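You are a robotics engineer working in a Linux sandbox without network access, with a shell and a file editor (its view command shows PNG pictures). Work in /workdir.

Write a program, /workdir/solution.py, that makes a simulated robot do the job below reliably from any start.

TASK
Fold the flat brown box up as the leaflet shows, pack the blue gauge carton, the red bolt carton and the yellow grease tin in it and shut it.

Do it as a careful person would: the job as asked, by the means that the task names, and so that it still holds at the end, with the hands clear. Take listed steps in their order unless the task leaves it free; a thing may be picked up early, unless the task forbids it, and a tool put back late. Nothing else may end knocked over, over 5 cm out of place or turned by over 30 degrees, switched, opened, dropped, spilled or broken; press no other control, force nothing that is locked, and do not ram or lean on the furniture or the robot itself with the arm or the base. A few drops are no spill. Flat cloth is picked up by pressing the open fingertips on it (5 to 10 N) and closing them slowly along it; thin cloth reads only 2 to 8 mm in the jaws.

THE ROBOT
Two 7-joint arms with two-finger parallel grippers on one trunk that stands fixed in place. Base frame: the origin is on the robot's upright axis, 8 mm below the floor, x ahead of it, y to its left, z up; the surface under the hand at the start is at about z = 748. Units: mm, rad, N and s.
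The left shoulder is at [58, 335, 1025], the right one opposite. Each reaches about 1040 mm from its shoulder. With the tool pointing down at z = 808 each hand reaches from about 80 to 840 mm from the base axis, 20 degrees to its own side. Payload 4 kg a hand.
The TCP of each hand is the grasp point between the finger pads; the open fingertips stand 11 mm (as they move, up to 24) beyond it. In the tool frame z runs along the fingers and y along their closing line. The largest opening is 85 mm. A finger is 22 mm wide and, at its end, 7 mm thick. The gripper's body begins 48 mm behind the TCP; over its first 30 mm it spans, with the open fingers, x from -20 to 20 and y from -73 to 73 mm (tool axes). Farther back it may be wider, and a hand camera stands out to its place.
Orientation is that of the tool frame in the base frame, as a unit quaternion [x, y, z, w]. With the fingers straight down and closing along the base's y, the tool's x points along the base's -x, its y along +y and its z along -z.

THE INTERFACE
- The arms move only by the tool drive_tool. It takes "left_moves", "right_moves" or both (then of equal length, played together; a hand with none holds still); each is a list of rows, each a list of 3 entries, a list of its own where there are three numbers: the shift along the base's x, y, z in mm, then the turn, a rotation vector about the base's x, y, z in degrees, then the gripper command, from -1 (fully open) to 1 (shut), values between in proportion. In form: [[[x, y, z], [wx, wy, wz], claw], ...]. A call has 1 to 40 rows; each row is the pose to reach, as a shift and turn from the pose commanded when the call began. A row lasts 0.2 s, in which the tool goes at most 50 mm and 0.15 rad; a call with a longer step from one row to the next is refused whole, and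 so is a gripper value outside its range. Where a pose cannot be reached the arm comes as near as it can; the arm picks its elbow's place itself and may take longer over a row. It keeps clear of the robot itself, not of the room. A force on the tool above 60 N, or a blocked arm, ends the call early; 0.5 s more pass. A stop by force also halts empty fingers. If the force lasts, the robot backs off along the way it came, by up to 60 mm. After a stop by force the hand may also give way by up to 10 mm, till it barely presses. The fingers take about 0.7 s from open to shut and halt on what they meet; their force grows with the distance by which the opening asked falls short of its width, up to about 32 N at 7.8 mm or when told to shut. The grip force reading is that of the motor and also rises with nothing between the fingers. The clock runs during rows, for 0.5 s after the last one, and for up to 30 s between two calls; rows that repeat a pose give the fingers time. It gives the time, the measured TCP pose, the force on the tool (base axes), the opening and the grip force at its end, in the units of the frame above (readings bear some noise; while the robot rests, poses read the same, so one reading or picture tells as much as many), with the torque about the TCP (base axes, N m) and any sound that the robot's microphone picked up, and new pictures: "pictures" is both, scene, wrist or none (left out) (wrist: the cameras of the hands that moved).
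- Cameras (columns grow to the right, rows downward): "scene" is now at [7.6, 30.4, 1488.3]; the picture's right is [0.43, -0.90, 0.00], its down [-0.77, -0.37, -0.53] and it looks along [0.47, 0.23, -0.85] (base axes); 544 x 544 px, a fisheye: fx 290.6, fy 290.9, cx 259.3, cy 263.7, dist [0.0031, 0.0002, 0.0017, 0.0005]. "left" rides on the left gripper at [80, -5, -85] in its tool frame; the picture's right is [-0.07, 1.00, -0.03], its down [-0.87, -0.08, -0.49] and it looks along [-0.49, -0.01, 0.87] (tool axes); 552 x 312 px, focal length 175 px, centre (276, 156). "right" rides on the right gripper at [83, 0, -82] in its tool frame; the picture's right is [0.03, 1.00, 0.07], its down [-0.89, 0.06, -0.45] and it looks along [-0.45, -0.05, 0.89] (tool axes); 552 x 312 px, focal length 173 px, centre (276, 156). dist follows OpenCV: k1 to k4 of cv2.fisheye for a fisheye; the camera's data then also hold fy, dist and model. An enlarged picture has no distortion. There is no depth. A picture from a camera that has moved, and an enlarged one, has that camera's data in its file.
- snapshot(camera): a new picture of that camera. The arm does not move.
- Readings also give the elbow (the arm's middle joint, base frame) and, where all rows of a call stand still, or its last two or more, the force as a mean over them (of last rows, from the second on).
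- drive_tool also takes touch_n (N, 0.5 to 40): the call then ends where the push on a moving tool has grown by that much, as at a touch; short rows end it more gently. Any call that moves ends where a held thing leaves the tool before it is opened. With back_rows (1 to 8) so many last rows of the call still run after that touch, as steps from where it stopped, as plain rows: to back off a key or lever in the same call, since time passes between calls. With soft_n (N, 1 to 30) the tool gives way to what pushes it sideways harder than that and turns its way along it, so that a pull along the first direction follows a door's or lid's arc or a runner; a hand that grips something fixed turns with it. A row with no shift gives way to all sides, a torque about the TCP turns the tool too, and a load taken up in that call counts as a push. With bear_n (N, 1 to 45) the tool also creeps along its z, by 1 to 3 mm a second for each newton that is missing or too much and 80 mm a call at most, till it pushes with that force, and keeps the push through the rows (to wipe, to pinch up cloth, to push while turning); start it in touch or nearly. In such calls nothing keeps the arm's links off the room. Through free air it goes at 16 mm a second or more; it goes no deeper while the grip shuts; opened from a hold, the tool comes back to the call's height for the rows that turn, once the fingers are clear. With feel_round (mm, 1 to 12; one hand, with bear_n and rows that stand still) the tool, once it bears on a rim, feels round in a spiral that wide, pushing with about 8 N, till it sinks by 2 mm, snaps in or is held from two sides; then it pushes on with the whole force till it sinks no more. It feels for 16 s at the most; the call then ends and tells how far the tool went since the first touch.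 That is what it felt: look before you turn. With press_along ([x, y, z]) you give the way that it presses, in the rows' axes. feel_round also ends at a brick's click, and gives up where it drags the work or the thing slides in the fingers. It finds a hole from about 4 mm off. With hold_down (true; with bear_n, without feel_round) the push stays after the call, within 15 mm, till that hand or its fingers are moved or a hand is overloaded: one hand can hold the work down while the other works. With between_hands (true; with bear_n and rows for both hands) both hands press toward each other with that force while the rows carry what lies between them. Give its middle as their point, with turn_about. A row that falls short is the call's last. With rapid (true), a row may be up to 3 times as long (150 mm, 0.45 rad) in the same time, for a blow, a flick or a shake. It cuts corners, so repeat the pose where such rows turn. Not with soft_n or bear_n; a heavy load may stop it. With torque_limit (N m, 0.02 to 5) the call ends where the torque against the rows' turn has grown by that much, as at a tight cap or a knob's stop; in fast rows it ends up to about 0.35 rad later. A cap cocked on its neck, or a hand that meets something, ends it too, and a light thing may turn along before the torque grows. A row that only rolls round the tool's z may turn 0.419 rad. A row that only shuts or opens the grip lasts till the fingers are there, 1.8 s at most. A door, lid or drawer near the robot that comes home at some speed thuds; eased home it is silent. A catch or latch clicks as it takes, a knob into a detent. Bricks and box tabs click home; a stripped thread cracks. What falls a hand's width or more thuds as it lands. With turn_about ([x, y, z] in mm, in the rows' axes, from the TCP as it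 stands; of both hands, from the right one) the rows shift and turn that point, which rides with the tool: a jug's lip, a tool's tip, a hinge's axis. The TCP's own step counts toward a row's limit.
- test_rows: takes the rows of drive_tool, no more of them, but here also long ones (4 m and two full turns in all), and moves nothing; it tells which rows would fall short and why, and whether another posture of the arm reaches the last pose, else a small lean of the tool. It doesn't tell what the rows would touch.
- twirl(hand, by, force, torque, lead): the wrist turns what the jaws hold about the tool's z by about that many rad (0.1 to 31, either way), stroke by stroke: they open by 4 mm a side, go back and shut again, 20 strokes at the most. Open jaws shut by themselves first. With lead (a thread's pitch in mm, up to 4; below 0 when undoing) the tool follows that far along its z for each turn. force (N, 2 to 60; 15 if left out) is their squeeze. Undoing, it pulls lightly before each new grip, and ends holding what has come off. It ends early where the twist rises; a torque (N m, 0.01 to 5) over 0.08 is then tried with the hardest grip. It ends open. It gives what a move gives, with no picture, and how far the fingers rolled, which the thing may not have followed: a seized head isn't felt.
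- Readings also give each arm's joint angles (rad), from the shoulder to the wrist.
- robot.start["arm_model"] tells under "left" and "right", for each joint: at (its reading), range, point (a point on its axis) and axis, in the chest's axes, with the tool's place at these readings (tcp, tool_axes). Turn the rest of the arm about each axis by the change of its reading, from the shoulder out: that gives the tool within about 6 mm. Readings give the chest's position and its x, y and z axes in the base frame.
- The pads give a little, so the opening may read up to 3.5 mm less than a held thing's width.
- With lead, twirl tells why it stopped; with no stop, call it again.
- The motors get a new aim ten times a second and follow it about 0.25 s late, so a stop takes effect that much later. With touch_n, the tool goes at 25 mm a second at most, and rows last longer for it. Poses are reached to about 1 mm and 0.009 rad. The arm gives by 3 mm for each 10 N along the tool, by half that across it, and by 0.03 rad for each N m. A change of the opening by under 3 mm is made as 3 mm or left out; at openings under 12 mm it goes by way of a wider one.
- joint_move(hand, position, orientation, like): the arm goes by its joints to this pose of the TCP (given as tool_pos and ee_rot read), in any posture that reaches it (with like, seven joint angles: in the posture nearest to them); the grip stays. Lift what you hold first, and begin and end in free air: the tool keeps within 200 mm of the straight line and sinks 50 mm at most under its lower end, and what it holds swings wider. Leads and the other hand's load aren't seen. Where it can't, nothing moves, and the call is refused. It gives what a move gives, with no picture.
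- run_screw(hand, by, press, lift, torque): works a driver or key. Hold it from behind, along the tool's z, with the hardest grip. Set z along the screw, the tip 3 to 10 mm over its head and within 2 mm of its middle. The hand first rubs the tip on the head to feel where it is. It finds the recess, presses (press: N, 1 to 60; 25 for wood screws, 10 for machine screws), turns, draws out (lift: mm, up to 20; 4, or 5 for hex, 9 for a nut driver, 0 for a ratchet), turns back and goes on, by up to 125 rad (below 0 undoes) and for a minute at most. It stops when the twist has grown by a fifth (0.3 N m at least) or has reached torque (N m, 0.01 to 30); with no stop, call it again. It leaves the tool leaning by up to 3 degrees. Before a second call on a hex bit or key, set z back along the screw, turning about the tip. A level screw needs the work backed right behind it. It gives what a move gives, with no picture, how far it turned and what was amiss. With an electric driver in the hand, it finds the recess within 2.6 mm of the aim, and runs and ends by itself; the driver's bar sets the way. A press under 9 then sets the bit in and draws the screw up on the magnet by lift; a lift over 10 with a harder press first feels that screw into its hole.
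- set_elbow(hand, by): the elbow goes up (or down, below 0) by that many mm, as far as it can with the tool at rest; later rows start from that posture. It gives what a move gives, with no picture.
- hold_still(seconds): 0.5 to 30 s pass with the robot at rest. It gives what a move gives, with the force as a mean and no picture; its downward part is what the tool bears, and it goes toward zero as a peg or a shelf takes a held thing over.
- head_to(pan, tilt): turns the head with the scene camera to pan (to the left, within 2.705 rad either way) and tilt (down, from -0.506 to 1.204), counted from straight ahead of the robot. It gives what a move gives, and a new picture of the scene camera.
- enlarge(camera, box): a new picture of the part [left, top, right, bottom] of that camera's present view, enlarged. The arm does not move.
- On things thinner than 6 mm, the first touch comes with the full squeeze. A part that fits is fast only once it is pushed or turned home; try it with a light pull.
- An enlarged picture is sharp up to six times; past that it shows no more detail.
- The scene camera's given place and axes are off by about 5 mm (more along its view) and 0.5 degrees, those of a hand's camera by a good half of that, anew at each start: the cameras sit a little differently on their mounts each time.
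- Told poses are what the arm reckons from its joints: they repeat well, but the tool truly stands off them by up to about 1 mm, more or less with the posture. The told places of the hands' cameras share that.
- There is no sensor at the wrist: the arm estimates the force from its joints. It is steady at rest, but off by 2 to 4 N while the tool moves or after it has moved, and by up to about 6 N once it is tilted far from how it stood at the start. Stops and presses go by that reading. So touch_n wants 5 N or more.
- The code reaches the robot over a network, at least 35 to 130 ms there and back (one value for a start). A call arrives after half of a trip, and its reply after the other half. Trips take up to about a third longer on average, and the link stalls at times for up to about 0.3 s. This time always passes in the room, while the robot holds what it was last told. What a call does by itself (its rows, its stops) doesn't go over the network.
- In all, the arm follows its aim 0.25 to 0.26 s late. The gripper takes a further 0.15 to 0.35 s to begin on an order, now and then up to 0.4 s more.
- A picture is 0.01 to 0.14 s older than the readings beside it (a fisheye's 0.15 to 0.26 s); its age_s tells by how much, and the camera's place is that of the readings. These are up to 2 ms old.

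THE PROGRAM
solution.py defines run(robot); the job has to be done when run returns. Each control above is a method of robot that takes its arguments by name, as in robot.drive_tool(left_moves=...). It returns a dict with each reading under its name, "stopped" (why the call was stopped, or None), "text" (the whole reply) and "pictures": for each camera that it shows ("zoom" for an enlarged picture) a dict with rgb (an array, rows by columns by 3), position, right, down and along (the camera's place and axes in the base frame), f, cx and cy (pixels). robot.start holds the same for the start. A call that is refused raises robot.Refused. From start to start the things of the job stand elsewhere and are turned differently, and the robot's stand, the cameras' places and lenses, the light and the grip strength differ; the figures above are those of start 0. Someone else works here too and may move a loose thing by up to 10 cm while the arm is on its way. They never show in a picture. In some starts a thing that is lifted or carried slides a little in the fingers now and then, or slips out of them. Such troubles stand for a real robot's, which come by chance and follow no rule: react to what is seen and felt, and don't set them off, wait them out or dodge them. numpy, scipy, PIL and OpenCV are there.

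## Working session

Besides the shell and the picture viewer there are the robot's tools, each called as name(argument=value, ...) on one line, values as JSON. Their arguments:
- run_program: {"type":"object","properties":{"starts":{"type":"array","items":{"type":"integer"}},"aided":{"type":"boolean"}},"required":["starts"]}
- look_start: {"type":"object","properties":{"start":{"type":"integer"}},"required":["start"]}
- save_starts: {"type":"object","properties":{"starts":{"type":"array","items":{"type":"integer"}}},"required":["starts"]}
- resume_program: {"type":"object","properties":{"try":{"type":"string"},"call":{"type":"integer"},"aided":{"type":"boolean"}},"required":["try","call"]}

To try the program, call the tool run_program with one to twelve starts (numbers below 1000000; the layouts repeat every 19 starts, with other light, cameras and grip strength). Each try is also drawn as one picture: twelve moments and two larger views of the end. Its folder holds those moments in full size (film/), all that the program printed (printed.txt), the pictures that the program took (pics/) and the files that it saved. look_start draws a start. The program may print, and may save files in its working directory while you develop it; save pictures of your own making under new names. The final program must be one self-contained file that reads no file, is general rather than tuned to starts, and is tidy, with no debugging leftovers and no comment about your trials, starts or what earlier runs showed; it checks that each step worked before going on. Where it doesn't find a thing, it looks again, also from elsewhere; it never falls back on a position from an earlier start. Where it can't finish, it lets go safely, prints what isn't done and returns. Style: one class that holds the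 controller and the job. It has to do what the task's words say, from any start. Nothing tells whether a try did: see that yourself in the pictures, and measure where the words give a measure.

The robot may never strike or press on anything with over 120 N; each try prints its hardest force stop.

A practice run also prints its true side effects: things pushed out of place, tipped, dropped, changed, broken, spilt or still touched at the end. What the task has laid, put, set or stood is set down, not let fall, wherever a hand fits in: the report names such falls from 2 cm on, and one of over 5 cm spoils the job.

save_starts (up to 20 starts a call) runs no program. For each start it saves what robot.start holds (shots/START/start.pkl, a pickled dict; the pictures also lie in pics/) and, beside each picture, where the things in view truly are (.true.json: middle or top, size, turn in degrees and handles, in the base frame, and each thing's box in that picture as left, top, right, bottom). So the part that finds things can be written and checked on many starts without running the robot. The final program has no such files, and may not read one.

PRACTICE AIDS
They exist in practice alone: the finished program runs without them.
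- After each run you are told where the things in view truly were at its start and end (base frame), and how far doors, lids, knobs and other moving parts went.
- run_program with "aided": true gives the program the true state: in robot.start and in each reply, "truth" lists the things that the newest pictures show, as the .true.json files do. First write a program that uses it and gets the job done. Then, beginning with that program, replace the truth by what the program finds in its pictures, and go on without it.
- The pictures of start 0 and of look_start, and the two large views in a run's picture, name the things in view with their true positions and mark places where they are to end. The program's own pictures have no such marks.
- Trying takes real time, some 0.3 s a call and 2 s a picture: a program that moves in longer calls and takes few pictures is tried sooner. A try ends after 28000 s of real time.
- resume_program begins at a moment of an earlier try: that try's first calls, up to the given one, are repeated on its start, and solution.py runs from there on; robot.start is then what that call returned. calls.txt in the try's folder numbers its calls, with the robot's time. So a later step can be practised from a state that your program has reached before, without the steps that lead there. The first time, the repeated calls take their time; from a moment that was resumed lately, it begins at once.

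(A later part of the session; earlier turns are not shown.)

```bash
cd /workdir && cat mk.sh last.sh && wc -l src/*.py dev.py && cat src/p0_head.py src/p1_move.py
```

```text
#!/bin/bash
# mk.sh final | mk.sh [last] | mk.sh RUN first [last]
cat src/p*.py > solution.py
if [ "$1" != final ]; then
  cat dev.py >> solution.py
  if [[ "$1" =~ ^[0-9] ]]; then d=$(ls -d runs/$1*); echo "FIRST='$2'; LAST='${3:-shut}'; STATE='$(cat $d/state_$2.txt)'" >> solution.py; grep "^# $2" $d/log.txt
  else echo "FIRST='lay_out'; LAST='${1:-shut}'; STATE=None" >> solution.py; fi
fi
python3 -m py_compile solution.py
#!/bin/bash
d=$(ls -d runs/* | tail -1); echo $d; cat $d/log.txt | cut -c1-${2:-330}
python3 -c "
from tools import *
f=[x for x in sorted(glob.glob('$d/pics/*.png')) if '/000_' not in x and 'scene' not in x]
if f: sheet(f[-${3:-6}:],'pics/s.png',${1:-3} if len(f)!=4 else 2,w=(1260//${1:-3} if len(f)>2 else None))
"
   91 src/p0_head.py
  140 src/p1_move.py
  252 src/p2_see.py
  308 src/p3_fold.py
  223 src/p4_pack.py
   70 dev.py
 1084 total
"""Fold the flat mailer box as its leaflet shows, pack the three articles and shut it.

Motions are planned in the box frame: the origin lies on the bench under the middle of the
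box's floor, X points across the box away from the robot, Y toward the lid and Z up.
Lengths are in mm, angles in degrees.
"""
import re

import cv2
import numpy as np
from scipy.spatial.distance import cdist
from scipy.spatial.transform import Rotation

# The blank: board thickness, places of the creases and heights of the panels.
BOARD = 3.0
SIDE_X, WING_X, EAR_Y, END_Y = 81.3, 77.2, 68.2, 71.6
WALL, RIM, INNER, LID, FLAP, WING = 47.1, 6.8, 44.5, 132.8, 37.5, 37.8
LID_Y = END_Y + WALL
FLAP_Y = LID_Y + LID
INNER_Y = -(END_Y + WALL + RIM)
SIDES = {"far": 1, "near": -1}
ENDS = {"back": 1, "front": -1}


def strip(half0, y0, half1, y1):
    return np.array([(-half0, y0), (half0, y0), (half1, y1), (-half1, y1)])


# Each panel: its parent, and its outline on the flat blank, beginning with its crease.
PANELS = {
    "floor": (None, strip(SIDE_X, -END_Y, SIDE_X, END_Y)),
    "front wall": ("floor", strip(82, -END_Y, 82, -LID_Y)),
    "wall top": ("front wall", strip(78.5, -LID_Y, 78.5, INNER_Y)),
    "inner wall": ("wall top", strip(78.5, INNER_Y, 76, INNER_Y - INNER)),
    "back wall": ("floor", strip(81, END_Y, 81, LID_Y)),
    "lid": ("back wall", strip(WING_X, LID_Y, WING_X, FLAP_Y)),
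    "flap": ("lid", strip(72, FLAP_Y, 60, FLAP_Y + FLAP)),
}
for _side, _sign in SIDES.items():
    for _name, _parent, _outline in (
        ("side", "floor", [(SIDE_X, -EAR_Y), (SIDE_X, EAR_Y), (128.3, EAR_Y), (128.3, -EAR_Y)]),
        ("front ear", f"{_side} side", [(84, -EAR_Y), (126, -EAR_Y), (126, -108), (116, -127), (84, -127)]),
        ("back ear", f"{_side} side", [(84, EAR_Y), (126, EAR_Y), (126, 103), (116, 122), (84, 122)]),
        ("wing", "lid", [(WING_X, 244), (WING_X, 125), (89, 130), (99, 140), (115, 167), (115, 229)]),
    ):
        PANELS[f"{_side} {_name}"] = (_parent, np.array(_outline) * (_sign, 1))

# Each article: the direction in which its colour stands out from the bench, as weights of
# log(R/G) and log(G/B), how far it does so at least, and its rough length and width.
ARTICLES = {
    "blue gauge carton": ((-0.6, -0.8), 0.30, (70, 45)),
    "red bolt carton": ((1.0, -0.5), 0.45, (56, 37)),
    "yellow grease tin": ((-0.5, 1.0), 0.50, (47, 47)),
}
ARTICLE_HEIGHT = 20.0
# Where each goes in the tray (X, Y), and the hand's azimuth there.
SLOTS = {"blue gauge carton": (-32, 14, -90), "red bolt carton": (35, 26, 0), "yellow grease tin": (32, -25, -90)}

SHOULDERS = {"left": np.array([58.0, 335.0, 1025.0]), "right": np.array([58.0, -335.0, 1025.0])}
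WORK_AREA = np.array([520.0, 0.0, 745.0])  # roughly the middle of the bench within reach


def polar(radius, angle):
    return radius * np.array([np.cos(np.radians(angle)), np.sin(np.radians(angle))])


def heading(vector):
    return np.degrees(np.arctan2(vector[1], vector[0]))


def wrap(angle, period=360):
    return (angle + period / 2) % period - period / 2


def turn(angle, axis=(0, 0, 1)):
    return cv2.Rodrigues(np.radians(angle) * np.array(axis, float))[0]


def attitude(azimuth, lean=0.0, toward=0.0):
    """Fingers down, the hand's camera at the azimuth, the wrist leaning toward another one."""
    return turn(lean, (*polar(1, toward + 90), 0)) @ turn(azimuth) @ np.diag([1.0, -1.0, -1.0])


def tip_length(opening):
    """How far the fingertips stand beyond the TCP; they swing out as the jaws close."""
    return 57.15 * np.sqrt(1 - (opening / 114.3 - 0.094) ** 2) - 32.4


class BoxPacker:
    """Controller and job. A step that cannot be done raises RuntimeError."""

    def __init__(self, robot):
        self.robot = robot
        self.reading = robot.start
        self.aim = {hand: self.measured(hand) for hand in SHOULDERS}
        self.opening = {hand: min(self.reading[f"{hand}_gripper_width"], 85) for hand in SHOULDERS}
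        self.sounds = []
        self.holder = None  # the hand that is holding the box down
        self.scene = None  # the scene camera's whole picture
        self.scene_error = (np.eye(3), np.zeros(3))  # turn and shift that set that camera right
        self.hand_error = {hand: np.zeros(3) for hand in SHOULDERS}  # hand cameras' shifts, tool axes

        self.pose = np.append(WORK_AREA, 0.0)  # the box frame's origin and yaw
        self.mirror = 1.0
        self.folds = dict.fromkeys(PANELS, 0.0)
        self.lying = "floor"  # the panel that lies on the bench
        self.lid_hand, self.front_hand = "left", "right"
        self.packed = []

    # ------------------------------------------------------------------ moving
    # A waypoint is (point midway between the fingertips, attitude, opening), in the box frame.

    def call(self, control, **arguments):
        reply = getattr(self.robot, control)(**arguments)
        if "left_tool_pos" in reply:
            self.reading = reply
        for heard in re.findall(r"heard: (.*)", reply["text"]):
            self.sounds += re.findall(r"\w+", heard)
        return reply

    def measured(self, hand):
        return np.array(self.reading[f"{hand}_tool_pos"]), Rotation.from_quat(self.reading[f"{hand}_ee_rot"]).as_matrix()

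    def tool_pose(self, waypoint):
        point, rotation, opening = waypoint
        rotation = self.axes() @ rotation @ np.diag([1, self.mirror, 1])
        return self.to_base(point) - rotation[:, 2] * tip_length(opening), rotation

    def waypoint(self, pose, opening):
        position, rotation = pose
        point = self.to_box(position + rotation[:, 2] * tip_length(opening))
        return point, self.axes().T @ rotation @ np.diag([1, self.mirror, 1]), opening

    def here(self, hand, shift=(0, 0, 0), opening=None):
        """The waypoint last commanded, shifted or with another opening."""
        point, rotation, present = self.waypoint(self.aim[hand], self.opening[hand])
        return point + shift, rotation, present if opening is None else opening

    def tip(self, hand):
        """Where the fingertips really are."""
        return self.waypoint(self.measured(hand), self.opening[hand])[0]

    def rows(self, hand, way, speed):
        """The way cut into steps of one row each."""
        point, rotation, opening = self.here(hand)
        rows = []
        for goal in way:
            swing = Rotation.from_matrix(goal[1] @ rotation.T).as_rotvec()
            count = int(max(np.linalg.norm(goal[0] - point) / min(0.2 * speed, 34), np.linalg.norm(swing) / 0.14)) + 1
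            rows += [(point + part * (goal[0] - point), Rotation.from_rotvec(part * swing).as_matrix() @ rotation,
                      opening + part * (goal[2] - opening)) for part in np.arange(1, count + 1) / count]
            point, rotation, opening = np.array(goal[0], float), goal[1], goal[2]
        return rows

    def drive(self, ways, speed, **options):
        """Moves one or both hands through waypoints; tells whether an asked-for touch ended it."""
        rows = {hand: self.rows(hand, way, speed) for hand, way in ways.items()}
        count, done = max(map(len, rows.values())), 0
        while done < count:
            moves, last = {}, {}
            for hand, own in rows.items():
                chunk = [own[min(i, len(own) - 1)] for i in range(done, min(done + 40, count))]
                poses = [self.tool_pose(row) for row in chunk]
                position, rotation = self.aim[hand]
                moves[f"{hand}_moves"] = [
                    [(p - position).tolist(), Rotation.from_matrix(r @ rotation.T).as_rotvec(degrees=True).tolist(),
                     float(np.clip(1 - row[2] / 42.5, -1, 1))] for (p, r), row in zip(poses, chunk)]
                last[hand] = poses[-1]
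            reply = self.call("drive_tool", **moves, **options)
            stop, stop_row = reply["stopped"], re.search(r"stopped in row (\d+)", reply["text"])
            done += int(stop_row[1]) if stop_row else 40
            for hand, own in rows.items():
                adrift = stop or "bear_n" in options or "out of reach" in reply["text"]
                self.aim[hand] = self.measured(hand) if adrift else last[hand]
                self.opening[hand] = own[min(done, len(own)) - 1][2]
            if stop and "as much as was asked" in stop:
                return True
            if stop and "left the tool" not in stop:
                raise RuntimeError(f"the arm was stopped: {stop}")
        return False

    def move(self, hand, way, speed=120, **options):
        return self.drive({hand: way}, speed, **options)

    def touch(self, hand, way, force=6):
        return self.move(hand, way, 8, touch_n=force)

    def wait(self, seconds):
        self.call("hold_still", seconds=seconds)

    def fly(self, hand, goal, height=110):
        """Up, across at a safe height and down; the wrist turns the way round that its joint allows."""
        def lean_and_twist(pose, likely):
            up = -pose[1][:, 2]
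            axis = np.cross((0, 0, 1), up)
            lean = axis / max(np.linalg.norm(axis), 1e-9) * np.arccos(min(up[2], 1))
            likely += heading(pose[0] - SHOULDERS[hand])
            return np.append(lean, likely + wrap(heading(Rotation.from_rotvec(-lean).apply(pose[1][:, 0])) - likely))

        wound = np.degrees(self.reading[f"{hand}_joint angles"][6]) * (-1 if hand == "left" else 1)
        first, final = lean_and_twist(self.aim[hand], wound), lean_and_twist(self.tool_pose(goal), 0)
        start, rotation, opening = self.here(hand)
        start, end = (np.append(point[:2], max(point[2], height)) for point in (start, goal[0]))
        count = int(abs(final[3] - first[3]) / 7.5 + np.linalg.norm(final[:3] - first[:3]) / 0.2) + 2
        way = [(start, rotation, opening)]
        for point, state in zip(np.linspace(start, end, count)[1:], np.linspace(first, final, count)[1:]):
            rotation = Rotation.from_rotvec(state[:3]).as_matrix() @ attitude(state[3])
            way.append((point, self.waypoint((point, rotation), 0)[1], goal[2]))
        self.move(hand, way + [goal], 170)
        if np.linalg.norm(self.tip(hand) - goal[0]) > 10:
            raise RuntimeError(f"the {hand} hand did not get to its place")

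    def park(self, hand):
        """Takes a hand up and to its own side, out of the scene camera's view."""
        if hand == self.holder:
            self.release_hold()
        spot = np.array([400, 1.1 * SHOULDERS[hand][1], self.pose[2] + 230])
        if np.linalg.norm(self.aim[hand][0] - spot) > 30:
            self.fly(hand, self.waypoint((spot, attitude(0)), self.opening[hand]), 190)

    def hold(self, hand, y, rotation, height=110):
        """Holds the box down with shut fingertips on its middle line, until released."""
        self.fly(hand, ((0, y, 13), rotation, 0), height)
        self.holder = hand
        self.move(hand, [self.here(hand)] * 8, bear_n=35, hold_down=True, press_along=[0, 0, -1])

    def release_hold(self):
        hand, self.holder = self.holder, None
        self.move(hand, [self.here(hand, (0, 0, 30))], 50)
        self.aim[hand] = self.measured(hand)
```

```bash
cd /workdir && cat src/p2_see.py
```

```text
    # ------------------------------------------------------------------ pictures

    @staticmethod
    def project(view, points):
        """Array column and row at which a picture shows points of the base frame."""
        offset = points - view["position"]
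        x, y, z = (offset @ np.array(view[axis]) for axis in ("right", "down", "along"))
        if view.get("model") == "fisheye":
            radius = np.maximum(np.hypot(x, y), 1e-9)
            angle = np.arctan2(radius, z)
            scale = angle * np.polyval([*view["dist"][::-1], 1], angle ** 2) / radius
        else:
            scale = 1 / np.maximum(z, 1.0)
        return np.stack([view["cx"] + view["f"] * x * scale, view["cy"] + view["f"] * y * scale], -1) - 0.5

    def sample(self, view, layer, points):
        """Values of one of a view's layers at points of the base frame."""
        pixels = self.project(view, points).astype(np.float32)
        if pixels.ndim == 2:
            return cv2.remap(layer, pixels[None], None, cv2.INTER_LINEAR)[0]
        return cv2.remap(layer, pixels, None, cv2.INTER_LINEAR)

    @staticmethod
    def plane(middle, half, step):
        """A level grid of points; its rows run along the base's x, its columns along y."""
        x, y = np.mgrid[-half[0]:half[0] + step / 2:step, -half[1]:half[1] + step / 2:step]
        return np.stack([x, y, np.zeros_like(x)], -1) + middle

    def study(self, picture):
        """A view: the picture with its colours against the bench's, its board and its edges."""
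        view = dict(picture, position=np.array(picture["position"], float))
        red, green, blue = cv2.split(np.log(cv2.GaussianBlur(np.float32(picture["rgb"]), (0, 0), 0.7) + 6))
        tone = cv2.merge([red - green, green - blue, green])
        pale = cv2.resize(tone, None, fx=0.125, fy=0.125, interpolation=cv2.INTER_AREA).reshape(-1, 3)
        pale = pale[(pale[:, 2] > np.percentile(pale[:, 2], 85) - 0.5) & (np.abs(pale[:, 1] - 0.14) < 0.3)]
        if len(pale):  # the bench is the least red of the pale things in view
            tone -= np.median(pale[pale[:, 0] <= np.percentile(pale[:, 0], 35)], 0)
        view["tone"] = tone
        warmth = tone[..., 0] + tone[..., 1]
        view["board"] = np.clip((warmth - 0.1) / 0.16, 0, 1) * (tone[..., 0] < 0.5) * (tone[..., 1] < 0.55)
        view["bench"] = np.float32((warmth < 0.14) & (np.abs(tone[..., 0] - tone[..., 1]) < 0.09) & (tone[..., 2] > -0.6))
        close = cv2.dilate(view["board"], np.ones((7, 7)))
        tensor = 0
        for layer in (green, warmth):
            gx, gy = (cv2.Sobel(layer, -1, *order, scale=1 / 8) for order in ((1, 0), (0, 1)))
            tensor = tensor + cv2.merge([gx * gx, 2 * gx * gy, gy * gy])
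        tensor *= (close / (tensor[..., 0] + tensor[..., 2] + 0.06 ** 2))[..., None]
        view["edges"] = {blur: cv2.GaussianBlur(tensor, (0, 0), blur) for blur in (4, 1.3)}
        return view

    def look(self, point=None, half=85):
        """An enlarged view from the scene camera round a point of the base frame, or of the box."""
        point = self.to_base((0, 55, 20)) if point is None else point
        u, v = np.clip(self.project(self.scene, point), half, self.scene["rgb"].shape[0] - half)
        box = [int(edge) for edge in (u - half, v - half, u + half, v + half)]
        picture = self.call("enlarge", camera="scene", box=box)["pictures"]["zoom"]
        rotation, shift = self.scene_error
        data = {key: rotation @ picture[key] for key in ("position", "right", "down", "along")}
        return self.study({**picture, **data, "position": data["position"] + shift})

    def look_from(self, hand):
        picture = self.call("snapshot", camera=hand)["pictures"][hand]
        return self.study({**picture, "position": picture["position"] + self.measured(hand)[1] @ self.hand_error[hand]})

    # ------------------------------------------------------------------ seeing the box

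    def axes(self, yaw=None):
        """The box frame's axes; it is left-handed where the lid lies to the robot's right."""
        return turn(self.pose[3] if yaw is None else yaw) @ np.diag([self.mirror, 1.0, 1.0])

    def to_base(self, points, pose=None):
        pose = self.pose if pose is None else pose
        return np.asarray(points, float) @ self.axes(pose[3]).T + pose[:3]

    def to_box(self, points):
        return (points - self.pose[:3]) @ self.axes()

    def panels(self, folds):
        """Outlines of the panels' middle planes in the box frame, at the given fold angles."""
        frames = {None: np.eye(4)}
        for name, (parent, outline) in PANELS.items():
            crease = outline[1] - outline[0]
            axis = np.append(crease / np.linalg.norm(crease), 0)
            axis *= np.sign(np.cross(axis, np.append(outline[2] - outline[1], 0))[2])
            hinge = np.eye(4)
            hinge[:3, :3] = turn(folds[name], axis)
            hinge[:3, 3] = (np.eye(3) - hinge[:3, :3]) @ np.append(outline[0], BOARD / 2)
            frames[name] = frames[parent] @ hinge
        level = np.linalg.inv(frames[self.lying])
        return {name: np.array([(x, y, BOARD / 2, 1) for x, y in outline]) @ (level @ frames[name])[:3].T
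                for name, (_, outline) in PANELS.items()}

    def unhidden(self, view, panels, points):
        """Which points of the box frame no panel hides from the camera."""
        rays = self.to_box(view["position"]) - points
        rays /= np.linalg.norm(rays, axis=1, keepdims=True)
        seen = np.ones(len(points), bool)
        for corners in panels.values():
            along = corners[1] - corners[0]
            normal = np.cross(along, corners[2] - corners[1])
            frame = np.array([v / np.linalg.norm(v) for v in (along, np.cross(normal, along), normal)])
            start, step, flat = (points - corners[0]) @ frame.T, rays @ frame.T, (corners - corners[0]) @ frame.T
            distance = -start[:, 2] / (step[:, 2] + 1e-9)
            hit = (start + distance[:, None] * step)[:, :2]
            seen &= ~((distance > BOARD) & (hit > flat.min(0)[:2]).all(1) & (hit < flat.max(0)[:2]).all(1))
        return seen

    def edge_pieces(self, view, folds, names):
        """Both ends of short pieces of the named panels' edges that the camera can see."""
        panels, pieces = self.panels(folds), []
        for name in names:
            for a, b in zip(panels[name][1:], np.roll(panels[name], -1, 0)[1:]):
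                line = np.linspace(a, b, int(np.linalg.norm(b - a) / 4) + 2)
                pieces.append(np.stack([line[:-1], line[1:]], 1))
        pieces = np.concatenate(pieces)
        return pieces[self.unhidden(view, panels, pieces.mean(1))]

    def edge_support(self, view, pieces, pose, blur=1.3):
        """For each piece, from 0 to 1, how clearly the picture has an edge along it."""
        if not len(pieces):
            return np.zeros(0)
        ends = self.to_base(pieces, pose)
        dx, dy = np.diff(self.project(view, ends), axis=1)[:, 0].T
        across = np.stack([dy * dy, -dx * dy, dx * dx], 1) / (dx * dx + dy * dy + 0.3)[:, None]
        return (self.sample(view, view["edges"][blur], ends.mean(1)) * across).sum(1)

    def fit_pose(self, view, pose, free=(0, 1, 3)):
        """The pose near the given one whose edges match the view best, and how well they do."""
        pieces = self.edge_pieces(view, self.folds, PANELS)
        sight = pose[:3] - view["position"]
        steps = np.array([(1, 0, 0, 0), (0, 1, 0, 0), (*(sight / 250), 0), (0, 0, 0, 0.3)])[list(free)]
        moves = (np.indices([3] * len(free)).reshape(len(free), -1).T - 1) @ steps
        for blur, size in ((4, 4), (4, 1.5), (1.3, 1), (1.3, 0.25)):
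            for _ in range(12):
                scores = [self.edge_support(view, pieces, pose + size * move, blur).mean() for move in moves]
                if max(scores) <= scores[len(moves) // 2]:
                    break
                pose = pose + size * moves[np.argmax(scores)]
        return pose, max(scores)

    def search_box(self, view, middle, reach, yaws):
        """Poses within reach of the middle at which the box's silhouette fits the board's colour."""
        step, half, found = 4, 340, []
        board = self.sample(view, view["board"], self.plane(middle, np.add(reach, half), step))
        eye = view["position"] - middle
        outlines = self.panels(self.folds).values()
        for yaw in yaws:
            shape = np.zeros((2 * half // step + 1,) * 2, np.float32)
            for corners in outlines:
                corners = corners @ self.axes(yaw).T
                corners = eye + (corners - eye) * (eye[2] / (eye[2] - corners[:, 2:]))
                cv2.fillConvexPoly(shape, np.int32((corners[:, 1::-1] + half) / step + 0.5), 1)
            inside = cv2.erode(shape, np.ones((3, 3)))
            outside = cv2.dilate(shape, np.ones((9, 9))) - shape
            score = cv2.matchTemplate(board, inside / inside.sum() - outside / outside.sum(), cv2.TM_CCORR)
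            shift = np.array(np.unravel_index(score.argmax(), score.shape)) * step - reach
            found.append((score.max(), np.array([*(middle + (*shift, 0)), yaw])))
        return [pose for _, pose in sorted(found, key=lambda entry: -entry[0])]

    def track(self):
        """Looks where the box is now, in case it slid or was moved, and returns the view."""
        view = self.look()
        rival = self.search_box(view, self.pose[:3], (120, 120), self.pose[3] + np.arange(-40, 41, 4))[0]
        (pose, match), (other, other_match) = self.fit_pose(view, self.pose), self.fit_pose(view, rival)
        self.pose = other if other_match > 1.1 * match else pose
        return view

    def agreement(self, view, folds):
        """How much of the view's edges and board the box explains at these fold angles."""
        pieces = self.edge_pieces(view, folds, PANELS)
        pixel_size = np.linalg.norm(self.pose[:3] - view["position"]) / view["f"]
        places = self.project(view, self.to_base(pieces.mean(1))) * pixel_size
        crowding = np.clip(1 - cdist(places, places) / 6, 0, None).sum(1) / 6
        edges = ((self.edge_support(view, pieces, self.pose) - 0.12) / crowding).sum()
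        shape = np.zeros(view["board"].shape, np.uint8)
        for corners in self.panels(folds).values():
            cv2.fillConvexPoly(shape, np.int32(self.project(view, self.to_base(corners)) + 0.5), 1)
        return edges + 0.04 * pixel_size ** 2 * (view["board"][shape > 0] - view["bench"][shape > 0]).sum()

    def fit_fold(self, view, name):
        """Measures one panel's fold angle, and keeps it."""
        def best(angles):
            return max(angles, key=lambda angle: self.agreement(view, {**self.folds, name: angle}))

        rough = best(range(0, 113, 4))
        self.folds[name] = best(range(max(rough - 3, 0), rough + 4))
        return self.folds[name]

    # ------------------------------------------------------------------ seeing the bench

    def find_article(self, view, name, level=0.0):
        """Middle (base frame), length, width and heading of an article that stands at that level."""
        weights, threshold, size = ARTICLES[name]
        colour = view["tone"][..., :2] @ np.float32(weights) * (view["tone"][..., 2] > -2.2)
        mask = cv2.morphologyEx(np.uint8(colour > threshold), cv2.MORPH_OPEN, np.ones((2, 2)))
        gap = 2 * int(5 * view["f"] / np.linalg.norm(self.pose[:3] - view["position"])) + 1
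        mask = cv2.morphologyEx(mask, cv2.MORPH_CLOSE, np.ones((gap, gap)))
        lowest = 14 if name.endswith("tin") else 2  # only the tin's lid is coloured
        found = []
        for contour in cv2.findContours(mask, cv2.RETR_EXTERNAL, cv2.CHAIN_APPROX_SIMPLE)[0]:
            if cv2.contourArea(contour) < 60 or contour.min() < 2 or (contour >= np.flip(mask.shape) - 2).any():
                continue
            pixels = (cv2.convexHull(contour)[:, 0] - (view["cx"], view["cy"])) / view["f"]
            rays = pixels @ np.array([view["right"], view["down"]]) + view["along"]
            top, foot = (np.float32(view["position"] + rays / rays[:, 2:] * (z - view["position"][2]))[:, :2].copy()
                         for z in self.pose[2] + level + np.array([ARTICLE_HEIGHT, lowest]))
            area, footprint = cv2.intersectConvexConvex(top, foot)
            if area > 0.45 * size[0] * size[1]:
                middle, sides, angle = cv2.minAreaRect(footprint)
                misfit = np.abs(np.log(np.sort(sides)[::-1] / size)).max()
                found.append((misfit, {"middle": np.array([*middle, self.pose[2] + level]), "length": max(sides),
                                       "width": min(sides), "heading": angle + 90 * (sides[1] > sides[0])}))
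        misfit, article = min(found, key=lambda entry: entry[0], default=(1, None))
        return article if misfit < 0.25 else None

    def choose_place(self, view):
        """The pose for the flat blank that suits the arms and leaves the fingers room round it."""
        step, half = 4, np.array([440, 600])
        grid = self.plane((*WORK_AREA[:2], self.pose[2]), half, step)
        tone = cv2.medianBlur(self.sample(view, view["tone"], grid), 3)
        count, patches = cv2.connectedComponents(np.uint8(self.sample(view, view["bench"], grid) > 0.6), connectivity=4)
        brightness = np.bincount(patches.ravel(), tone[..., 2].ravel(), count) / np.bincount(patches.ravel(), None, count)
        bare = np.uint8((brightness > -0.3)[patches] & (patches > 0))  # the room's floor is darker
        for corners in self.panels(self.folds).values():
            cv2.fillConvexPoly(bare, np.int32((self.to_base(corners) - grid[0, 0])[:, 1::-1] / step + 0.5), 1)
        bare = cv2.morphologyEx(bare, cv2.MORPH_CLOSE, np.ones((9, 9)))  # bridges painted lines
        things = np.uint8(np.any([tone[..., :2] @ weights > limit for weights, limit, _ in ARTICLES.values()], 0))
        things = cv2.morphologyEx(things, cv2.MORPH_CLOSE, np.ones((3, 3)))
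        things = cv2.morphologyEx(things, cv2.MORPH_OPEN, cv2.getStructuringElement(cv2.MORPH_ELLIPSE, (9, 9)))
        crowded = np.clip(1 - cv2.distanceTransform(1 - things, cv2.DIST_L2, 3) * step / 25, 0, 1)
        unsupported = np.clip(1 - cv2.distanceTransform(bare, cv2.DIST_L2, 3) * step / 25, 0, 1)
        unsupported *= np.where(tone[..., 0] + tone[..., 1] > 0.25, 0.3, 1)  # wood beside the bench

        blank = np.concatenate([np.linspace(outline, np.roll(outline, 1, 0), 3, endpoint=False).reshape(-1, 2)
                                for _, outline in PANELS.values()])
        fingertips = [(0, -185), (0, 300)] + [(s * x, y) for s in (1, -1) for x, y in ((143, 25), (130, 205))]
        hands = fingertips + [(0, y) for y in (-210, -235, -255, 325, 345)]
        x, y = np.mgrid[380:600:8, -160:161:8].reshape(2, -1)
        square = self.pose[3] - wrap(self.pose[3], 180)
        options = []
        for slant in range(-16, 17, 4):
            def under(layer, points):
                points = np.array(points) @ turn(square + slant)[:2, :2].T + np.stack([x, y], 1)[:, None]
                cells = np.clip(np.int32((points - grid[0, 0, :2]) / step + 0.5), 0, np.array(layer.shape) - 1)
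                return layer[cells[..., 0], cells[..., 1]]

            cost = (3 * under(crowded, blank).max(1) + 2 * under(crowded, hands).sum(1)
                    + 10 * under(unsupported, blank).mean(1) + 2 * under(unsupported, fingertips).sum(1)
                    + ((x - 440) / 110) ** 2 + ((y + 20 * np.cos(np.radians(square))) / 130) ** 2 + (slant / 18) ** 2)
            options.append((cost.min(), x[cost.argmin()], y[cost.argmin()], self.pose[2], square + slant))
        return np.array(min(options)[1:])
```

```bash
cd /workdir && cat src/p3_fold.py
```

```text
    # ------------------------------------------------------------------ getting ready

    def ensure(self, what, action, done, tries=3):
        """Does an action, again if need be, until a check shows that it has worked."""
        for attempt in range(tries):
            try:
                action(attempt)
            except RuntimeError as trouble:
                print(f"{what}: {trouble}")
            if done():
                return
            print(f"{what}: not yet done")
        raise RuntimeError(f"could not {what}")

    def find_blank(self):
        for hand in SHOULDERS:
            self.park(hand)
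        for sideways in (0, 300, -300):
            middle = WORK_AREA + (0, sideways, 0)
            self.scene = self.call("head_to", pan=float(np.arctan2(middle[1], middle[0])), tilt=0.98)["pictures"]["scene"]
            view = self.look(middle, 150)
            guesses = self.search_box(view, middle, (240, 320), np.arange(0, 360, 4))[:3]
            pose, match = max((self.fit_pose(view, guess) for guess in guesses), key=lambda fit: fit[1])
            if match > 0.18:
                self.pose = pose
                self.pose = self.fit_pose(self.look(), pose, (0, 1, 2, 3))[0]
                if np.cos(np.radians(pose[3])) < 0:
                    self.mirror, self.lid_hand, self.front_hand = -1.0, "right", "left"
                return view
        raise RuntimeError("the flat box is not to be seen")

    def slide_blank(self, goal):
        """Slides the blank under open fingertips; the first touch also gives the bench's height."""
        hand = "left" if self.pose[1] + goal[1] > 0 else "right"
        swing = wrap(goal[3] - self.pose[3])
        azimuth = heading(goal[:3] - SHOULDERS[hand]) - swing / 2
        rotation = self.waypoint((self.pose[:3], attitude(azimuth)), 85)[1]
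        self.fly(hand, ((0, 10, 35), rotation, 85), 190)
        if not self.move(hand, [((0, 10, -25), rotation, 85)], 12, touch_n=6):
            raise RuntimeError("the blank was not felt")
        self.pose[2] += self.tip(hand)[2] - BOARD + 0.4
        self.move(hand, [((0, 10, -4), rotation, 85)], 15)
        start, end = (self.to_base((0, 60, 0), pose)[:2] for pose in (self.pose, goal))
        way = []
        for part in np.linspace(0, 1, 12):
            place = start + part * (end - start) - polar(50, self.pose[3] + part * swing + 90)
            way.append(self.waypoint((np.append(place, self.aim[hand][0][2]), attitude(azimuth + part * swing)), 85))
        self.move(hand, way, 40)
        self.pose = np.array([*goal[:2], self.pose[2], goal[3]])

    def lay_out(self):
        goal = self.choose_place(self.find_blank())

        def arrived():
            for hand in SHOULDERS:
                self.park(hand)
            self.track()
            return np.linalg.norm((self.pose - goal)[:2]) < 20 and abs(wrap(self.pose[3] - goal[3])) < 5

        self.ensure("slide the blank into place", lambda _: self.slide_blank(goal), arrived)
        self.calibrate()

    def calibrate(self):
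        """Sets the cameras right on the blank: a hand camera's error cancels between opposite views."""
        fits = {}
        for hand in SHOULDERS:
            for azimuth in (0, 180):
                self.fly(hand, ((0, 50, 190), attitude(azimuth), 85), 190)
                pose = self.fit_pose(self.look_from(hand), self.pose, (0, 1, 2, 3))[0]
                fits[hand, azimuth] = pose, self.measured(hand)[1]
                self.pose = np.array([*pose[:2], self.pose[2], pose[3]])
            self.park(hand)
        mean = np.mean([pose for pose, _ in fits.values()], 0)
        self.pose = np.array([*mean[:2], self.pose[2], mean[3]])
        for (hand, _), (pose, rotation) in fits.items():
            self.hand_error[hand] += rotation.T @ (self.pose - pose)[:3] / 2
        view = self.look()
        guess = self.search_box(view, self.pose[:3], (40, 40), [self.pose[3]])[0]
        seen = self.fit_pose(view, guess, (0, 1, 2, 3))[0]
        rotation = turn(self.pose[3] - seen[3])
        self.scene_error = rotation, self.pose[:3] - rotation @ seen[:3]

    # ------------------------------------------------------------------ folding

    @staticmethod
    def across(crease, outward, azimuth):
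        """A maker of waypoints in the upright plane across a crease.

        It takes a point as (outward from the crease, up), the wrist's outward lean and the opening.
        The outer finger's pad is put at that point, or else the place that far inward from it.
        """
        def at(point, lean, opening, inward=0.0):
            out, up = np.asarray(point) - polar(opening / 2 - inward, -lean)
            return np.append(crease + polar(out, outward), up), attitude(azimuth, lean, outward), opening
        return at

    @staticmethod
    def behind(angle, lean, radius, length):
        """Where a leaning pad's end has to be to hold a panel of that length at an angle."""
        face = polar(BOARD / 2, angle - 90) + (0, BOARD / 2)
        if angle + lean >= 90:
            return face + polar(radius, angle)
        return face + polar(length, angle) - polar(length - radius, 90 - lean)

    def pry(self, hand, crease, outward, azimuth, length, squeeze):
        """Lifts a flat panel by pressing a pad on its cut edge, so that it stays a finger's way open."""
        at = self.across(np.array(crease, float), outward, azimuth)
        self.fly(hand, at((length - 20, 9), 3.5, 85))
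        self.move(hand, [at((length + 10, 8), 3.5, 85), at((length + 8, 4), 3.5, 85)], 50)
        self.touch(hand, [at((length + 8, -4), 3.5, 85)], 5)
        level = np.clip((self.tip(hand) - at((0, 0), 3.5, 85)[0])[2] - 0.5, -2, 1)
        if not self.touch(hand, [at((length + 6, level), 3.5, 85), at((length - 12, level), 3.5, 85)]):
            raise RuntimeError("the panel's edge was not felt")
        error = (self.tip(hand) - at((length, 0), 3.5, 85)[0])[:2] @ polar(1, outward)
        at = self.across(crease + polar(np.clip(error, -4, 3), outward), outward, azimuth)

        def arc(radius, angle):
            return at(polar(radius, angle) + (0, level), 3.5, 85)

        self.move(hand, [arc(length - squeeze, 0)], 25)
        self.move(hand, [arc(length - squeeze, angle) for angle in [*range(5, 60, 5)] + [60] * 6], 25)
        self.move(hand, [arc(length + extra, angle) for extra, angle in ((-4, 50), (0, 40), (5, 28), (10, 22))], 50)
        return at

    def crease(self, hand, at, length, angle, seconds):
        """Folds a panel that stands open over to an angle, holds it there and lets it spring back."""
        def push(to, radius):
            return at(self.behind(to, 15, radius, length), 15, 40)

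        self.move(hand, [at((length + 10, 4), 15, 40)] * 3 + [at((length - 2, 4), 15, 40)], 50)
        self.move(hand, [push(to, length - 10) for to in [*range(30, angle, 8), angle]], 40)
        if seconds:
            self.wait(seconds)
        self.move(hand, [push(to, length - 9) for to in range(angle - 25, int(0.4 * angle), -15)]
                  + [at((85 - 0.4 * angle, 80), 5, 40)], 100)

    def fold_panel(self, name, crease, outward, length, angle, least):
        """Folds a side or wing far enough over that it springs back to about upright."""
        hand = self.lid_hand

        def fold(attempt):
            if self.folds[name] < 15:
                at = self.pry(hand, crease, outward, 90, length, 4.5 + attempt)
            else:
                at = self.across(np.array(crease), outward, 90)
                self.fly(hand, at((length + 10, 25), 15, 40))
            self.crease(hand, at, length, angle + 6 * (self.folds[name] > 60), 15)

        def standing():
            self.park(hand)
            return self.fit_fold(self.look(), name) >= least

        self.ensure(f"fold the {name}", fold, standing, 4)

    def fold_ear(self, side, end):
        """Sweeps an ear inward with the shut fingers, past square."""
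        hand, name = self.lid_hand if end == "back" else self.front_hand, f"{side} {end} ear"

        def sweep(_):
            way = [((SIDES[side] * (86 - 42 * sin + 15 * cos), ENDS[end] * (EAR_Y + 42 * cos + 13 * sin), 24), attitude(0), 0)
                   for cos, sin in (polar(1, angle) for angle in range(-20, 141, 10))]
            self.fly(hand, way[0], 80)
            self.move(hand, way, 60)
            self.wait(5)
            self.move(hand, way[:7:-2], 100)

        def folded():
            self.park(hand)
            return self.fit_fold(self.look(), name) >= 62

        self.ensure(f"fold the {name} in", sweep, folded)

    def raise_sides(self):
        self.hold(self.front_hand, -25, attitude(0, 40, -90))
        for side, sign in SIDES.items():
            self.track()
            self.fold_panel(f"{side} side", (sign * SIDE_X, 30), 90 - 90 * sign, WALL, 146, 76)

    def fold_ears(self):
        self.track()
        for side in SIDES:
            self.fold_ear(side, "back")
        self.park(self.front_hand)
        self.track()
        self.hold(self.lid_hand, 50, attitude(0, 30, 90))
        self.track()
        for side in SIDES:
            self.fold_ear(side, "front")

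    @staticmethod
    def on_inner_wall(front, top, inner, radius):
        """A point on the inner wall's outside, across the front crease, at these three fold angles."""
        slope = front + top + inner
        return (polar(WALL, front) + polar(RIM, front + top) + polar(radius, slope)
                + polar(BOARD / 2, slope - 90) + (0, BOARD / 2))

    def curl_front(self):
        """Lifts the front panels off the bench, so that a finger gets under them."""
        hand = self.front_hand
        at = self.pry(hand, (0, INNER_Y), -90, 0, INNER, 5)

        def under(folds, radius, lap=0):
            return at(self.on_inner_wall(*folds, radius) - polar(lap, 75) - (WALL + RIM, 0), 15, 40)

        self.move(hand, [at((INNER + 12, 5), 15, 40)] * 3 + [at((INNER + 2, 5), 15, 40)], 50)
        self.move(hand, [under(folds, INNER, 11) for folds in ((4, 10, 14), (10, 13, 16), (20, 17, 19), (30, 22, 22))]
                  + [under((40, 28, 28), 33), under((48, 34, 34), 30)] + [under((58, 42, 42), 27)] * 6, 30)
        self.move(hand, [under((46, 33, 33), 40), at((26, 75), 15, 40), at((36, 110), 15, 40)])

    def roll_front(self):
        """The outer finger stands the front wall up while the inner one rolls the rest over the ears."""
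        hand, at = self.front_hand, self.across(np.array([0, -END_Y]), -90, 0)
        self.fly(hand, at((100, 47), 40, 35, 42))
        self.move(hand, [at(self.on_inner_wall(25, 19, 19, 22), 40, 35, 42), at(self.on_inner_wall(45, 22, 22, 20), 40, 50, 57),
                         at((12, 66), 40, 50, 57), at((40, 28), 40, 50), at((25, 30), 40, 50)], 40)
        for out, up, lean, opening in ((12, 36, 40, 50), (3, 38, 40, 50), (3, 37, 30, 45), (3, 35, 20, 42), (3, 32, 10, 39),
                                       (3, 26, 0, 33), (2, 17, 0, 22), (1.5, 14, 0, 14), (1, 14, 0, 9), (-1, 14, 0, 5)):
            self.move(hand, [at((out, up), lean, opening)], 20)

    def lock_front(self):
        """Pinches the double wall together and presses it down until both tabs have clicked."""
        hand = self.front_hand

        def astride(height, opening):
            return (0, -END_Y + RIM / 2, height), attitude(0), opening

        self.move(hand, [self.here(hand, opening=25)] * 3 + [astride(18, 25)] + [astride(18, 0)] * 4, 30)
        thickness = self.reading[f"{hand}_gripper_width"]
        self.move(hand, [astride(18, 25)] * 3 + [astride(70, 25)] + [astride(70, 0)] * 2)
        if not 7 < thickness < 12:
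            raise RuntimeError("the inner wall does not lie against the front wall")
        for x in (0, 44, -44):
            self.fly(hand, ((x, -67, 57), attitude(0), 0), 60)
            self.touch(hand, [((x, -67, 44), attitude(0), 0)])
            for depth in (10, 3, 3):
                self.move(hand, [self.here(hand, (0, 0, -depth))], 10)
                if self.sounds.count("click") >= 2:
                    return

    def fold_front(self):
        def fold(attempt):
            if self.folds["front wall"] < 10:
                self.curl_front()
            self.roll_front()
            self.lock_front()

        def locked():
            self.park(self.front_hand)
            return self.sounds.count("click") >= 2

        self.track()
        self.sounds = []
        self.ensure("lock the front wall", fold, locked, 1)
        self.folds.update({name: 90 for name in PANELS if "front" in name or "side" in name})
        self.folds.update({"wall top": 86, "inner wall": 94})

    def raise_back(self):
        """Pulls the back wall up by the flap, then lays the lid down again, which tips the tray up."""
        hand = self.lid_hand

        def carrying(back, lid, flap):
            out, up = polar(WALL, back) + polar(LID, back + lid) + polar(17, flap)
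            return (0, END_Y + out, up + BOARD / 2), attitude(0, 90 - flap, 90), 0

        def has_flap():
            return 1.5 < self.reading[f"{hand}_gripper_width"] < 5

        def take_flap(attempt):
            self.move(hand, [self.here(hand, opening=25)])
            at = self.pry(hand, (0, FLAP_Y), 90, 0, FLAP, 4.5 + attempt)
            self.move(hand, [at((50, 7), 30, 25)] * 3 + [at((33, 7), 30, 25)], 50)
            self.move(hand, [at(np.maximum(self.behind(angle, 30, 17, FLAP), (0, 7)), 30, 25) for angle in (40, 50, 60)], 40)
            self.move(hand, [carrying(0, 0, 60)] * 4, 15)

        self.park(hand)
        self.track()
        self.hold(self.front_hand, 10, attitude(-90, 27, -90))
        self.track()
        self.ensure("take the lid by its flap", take_flap, has_flap)
        self.move(hand, [carrying(back, min(back, 15), max(60, back + 12)) for back in range(0, 91, 6)], 80)
        self.wait(8)
        self.move(hand, [carrying(back, max(0, back - 66) / 2, max(60, back + 12)) for back in range(84, 47, -6)], 80)
        self.release_hold()
        self.move(self.front_hand, [self.here(self.front_hand, shift) for shift in ((0, -10, 40), (0, -70, 140))])
        self.move(hand, [carrying(back, 0, 60) for back in range(42, -1, -6)], 80)
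        if not has_flap():
            raise RuntimeError("the flap slipped out of the fingers")
        self.folds.update({"back wall": 35, "lid": 7, "flap": 45})
        self.lying = "lid"

    def fold_lid_parts(self):
        """The flap is creased only lightly: its spring is what keeps the lid shut."""
        hand, holder = self.lid_hand, self.front_hand
        self.hold(holder, 150, attitude(0, 30, -90), 170)
        self.move(hand, [self.here(hand, opening=20)])
        self.crease(hand, self.across(np.array([0, FLAP_Y]), 90, 0), FLAP, 100, 0)
        self.park(hand)
        for side, sign in SIDES.items():
            self.track()
            self.fold_panel(f"{side} wing", (sign * WING_X, 205), 90 - 90 * sign, WING, 162, 87)
        self.holder = None
        rotation = self.here(holder)[1]
        self.move(holder, [((0, *(polar(78, angle) + (END_Y, 8))), rotation, 0) for angle in range(0, 71, 10)]
                  + [((0, 90, 170), rotation, 0)], 40)
        self.aim[holder] = self.measured(holder)
        self.lying = "floor"
        self.park(holder)
```

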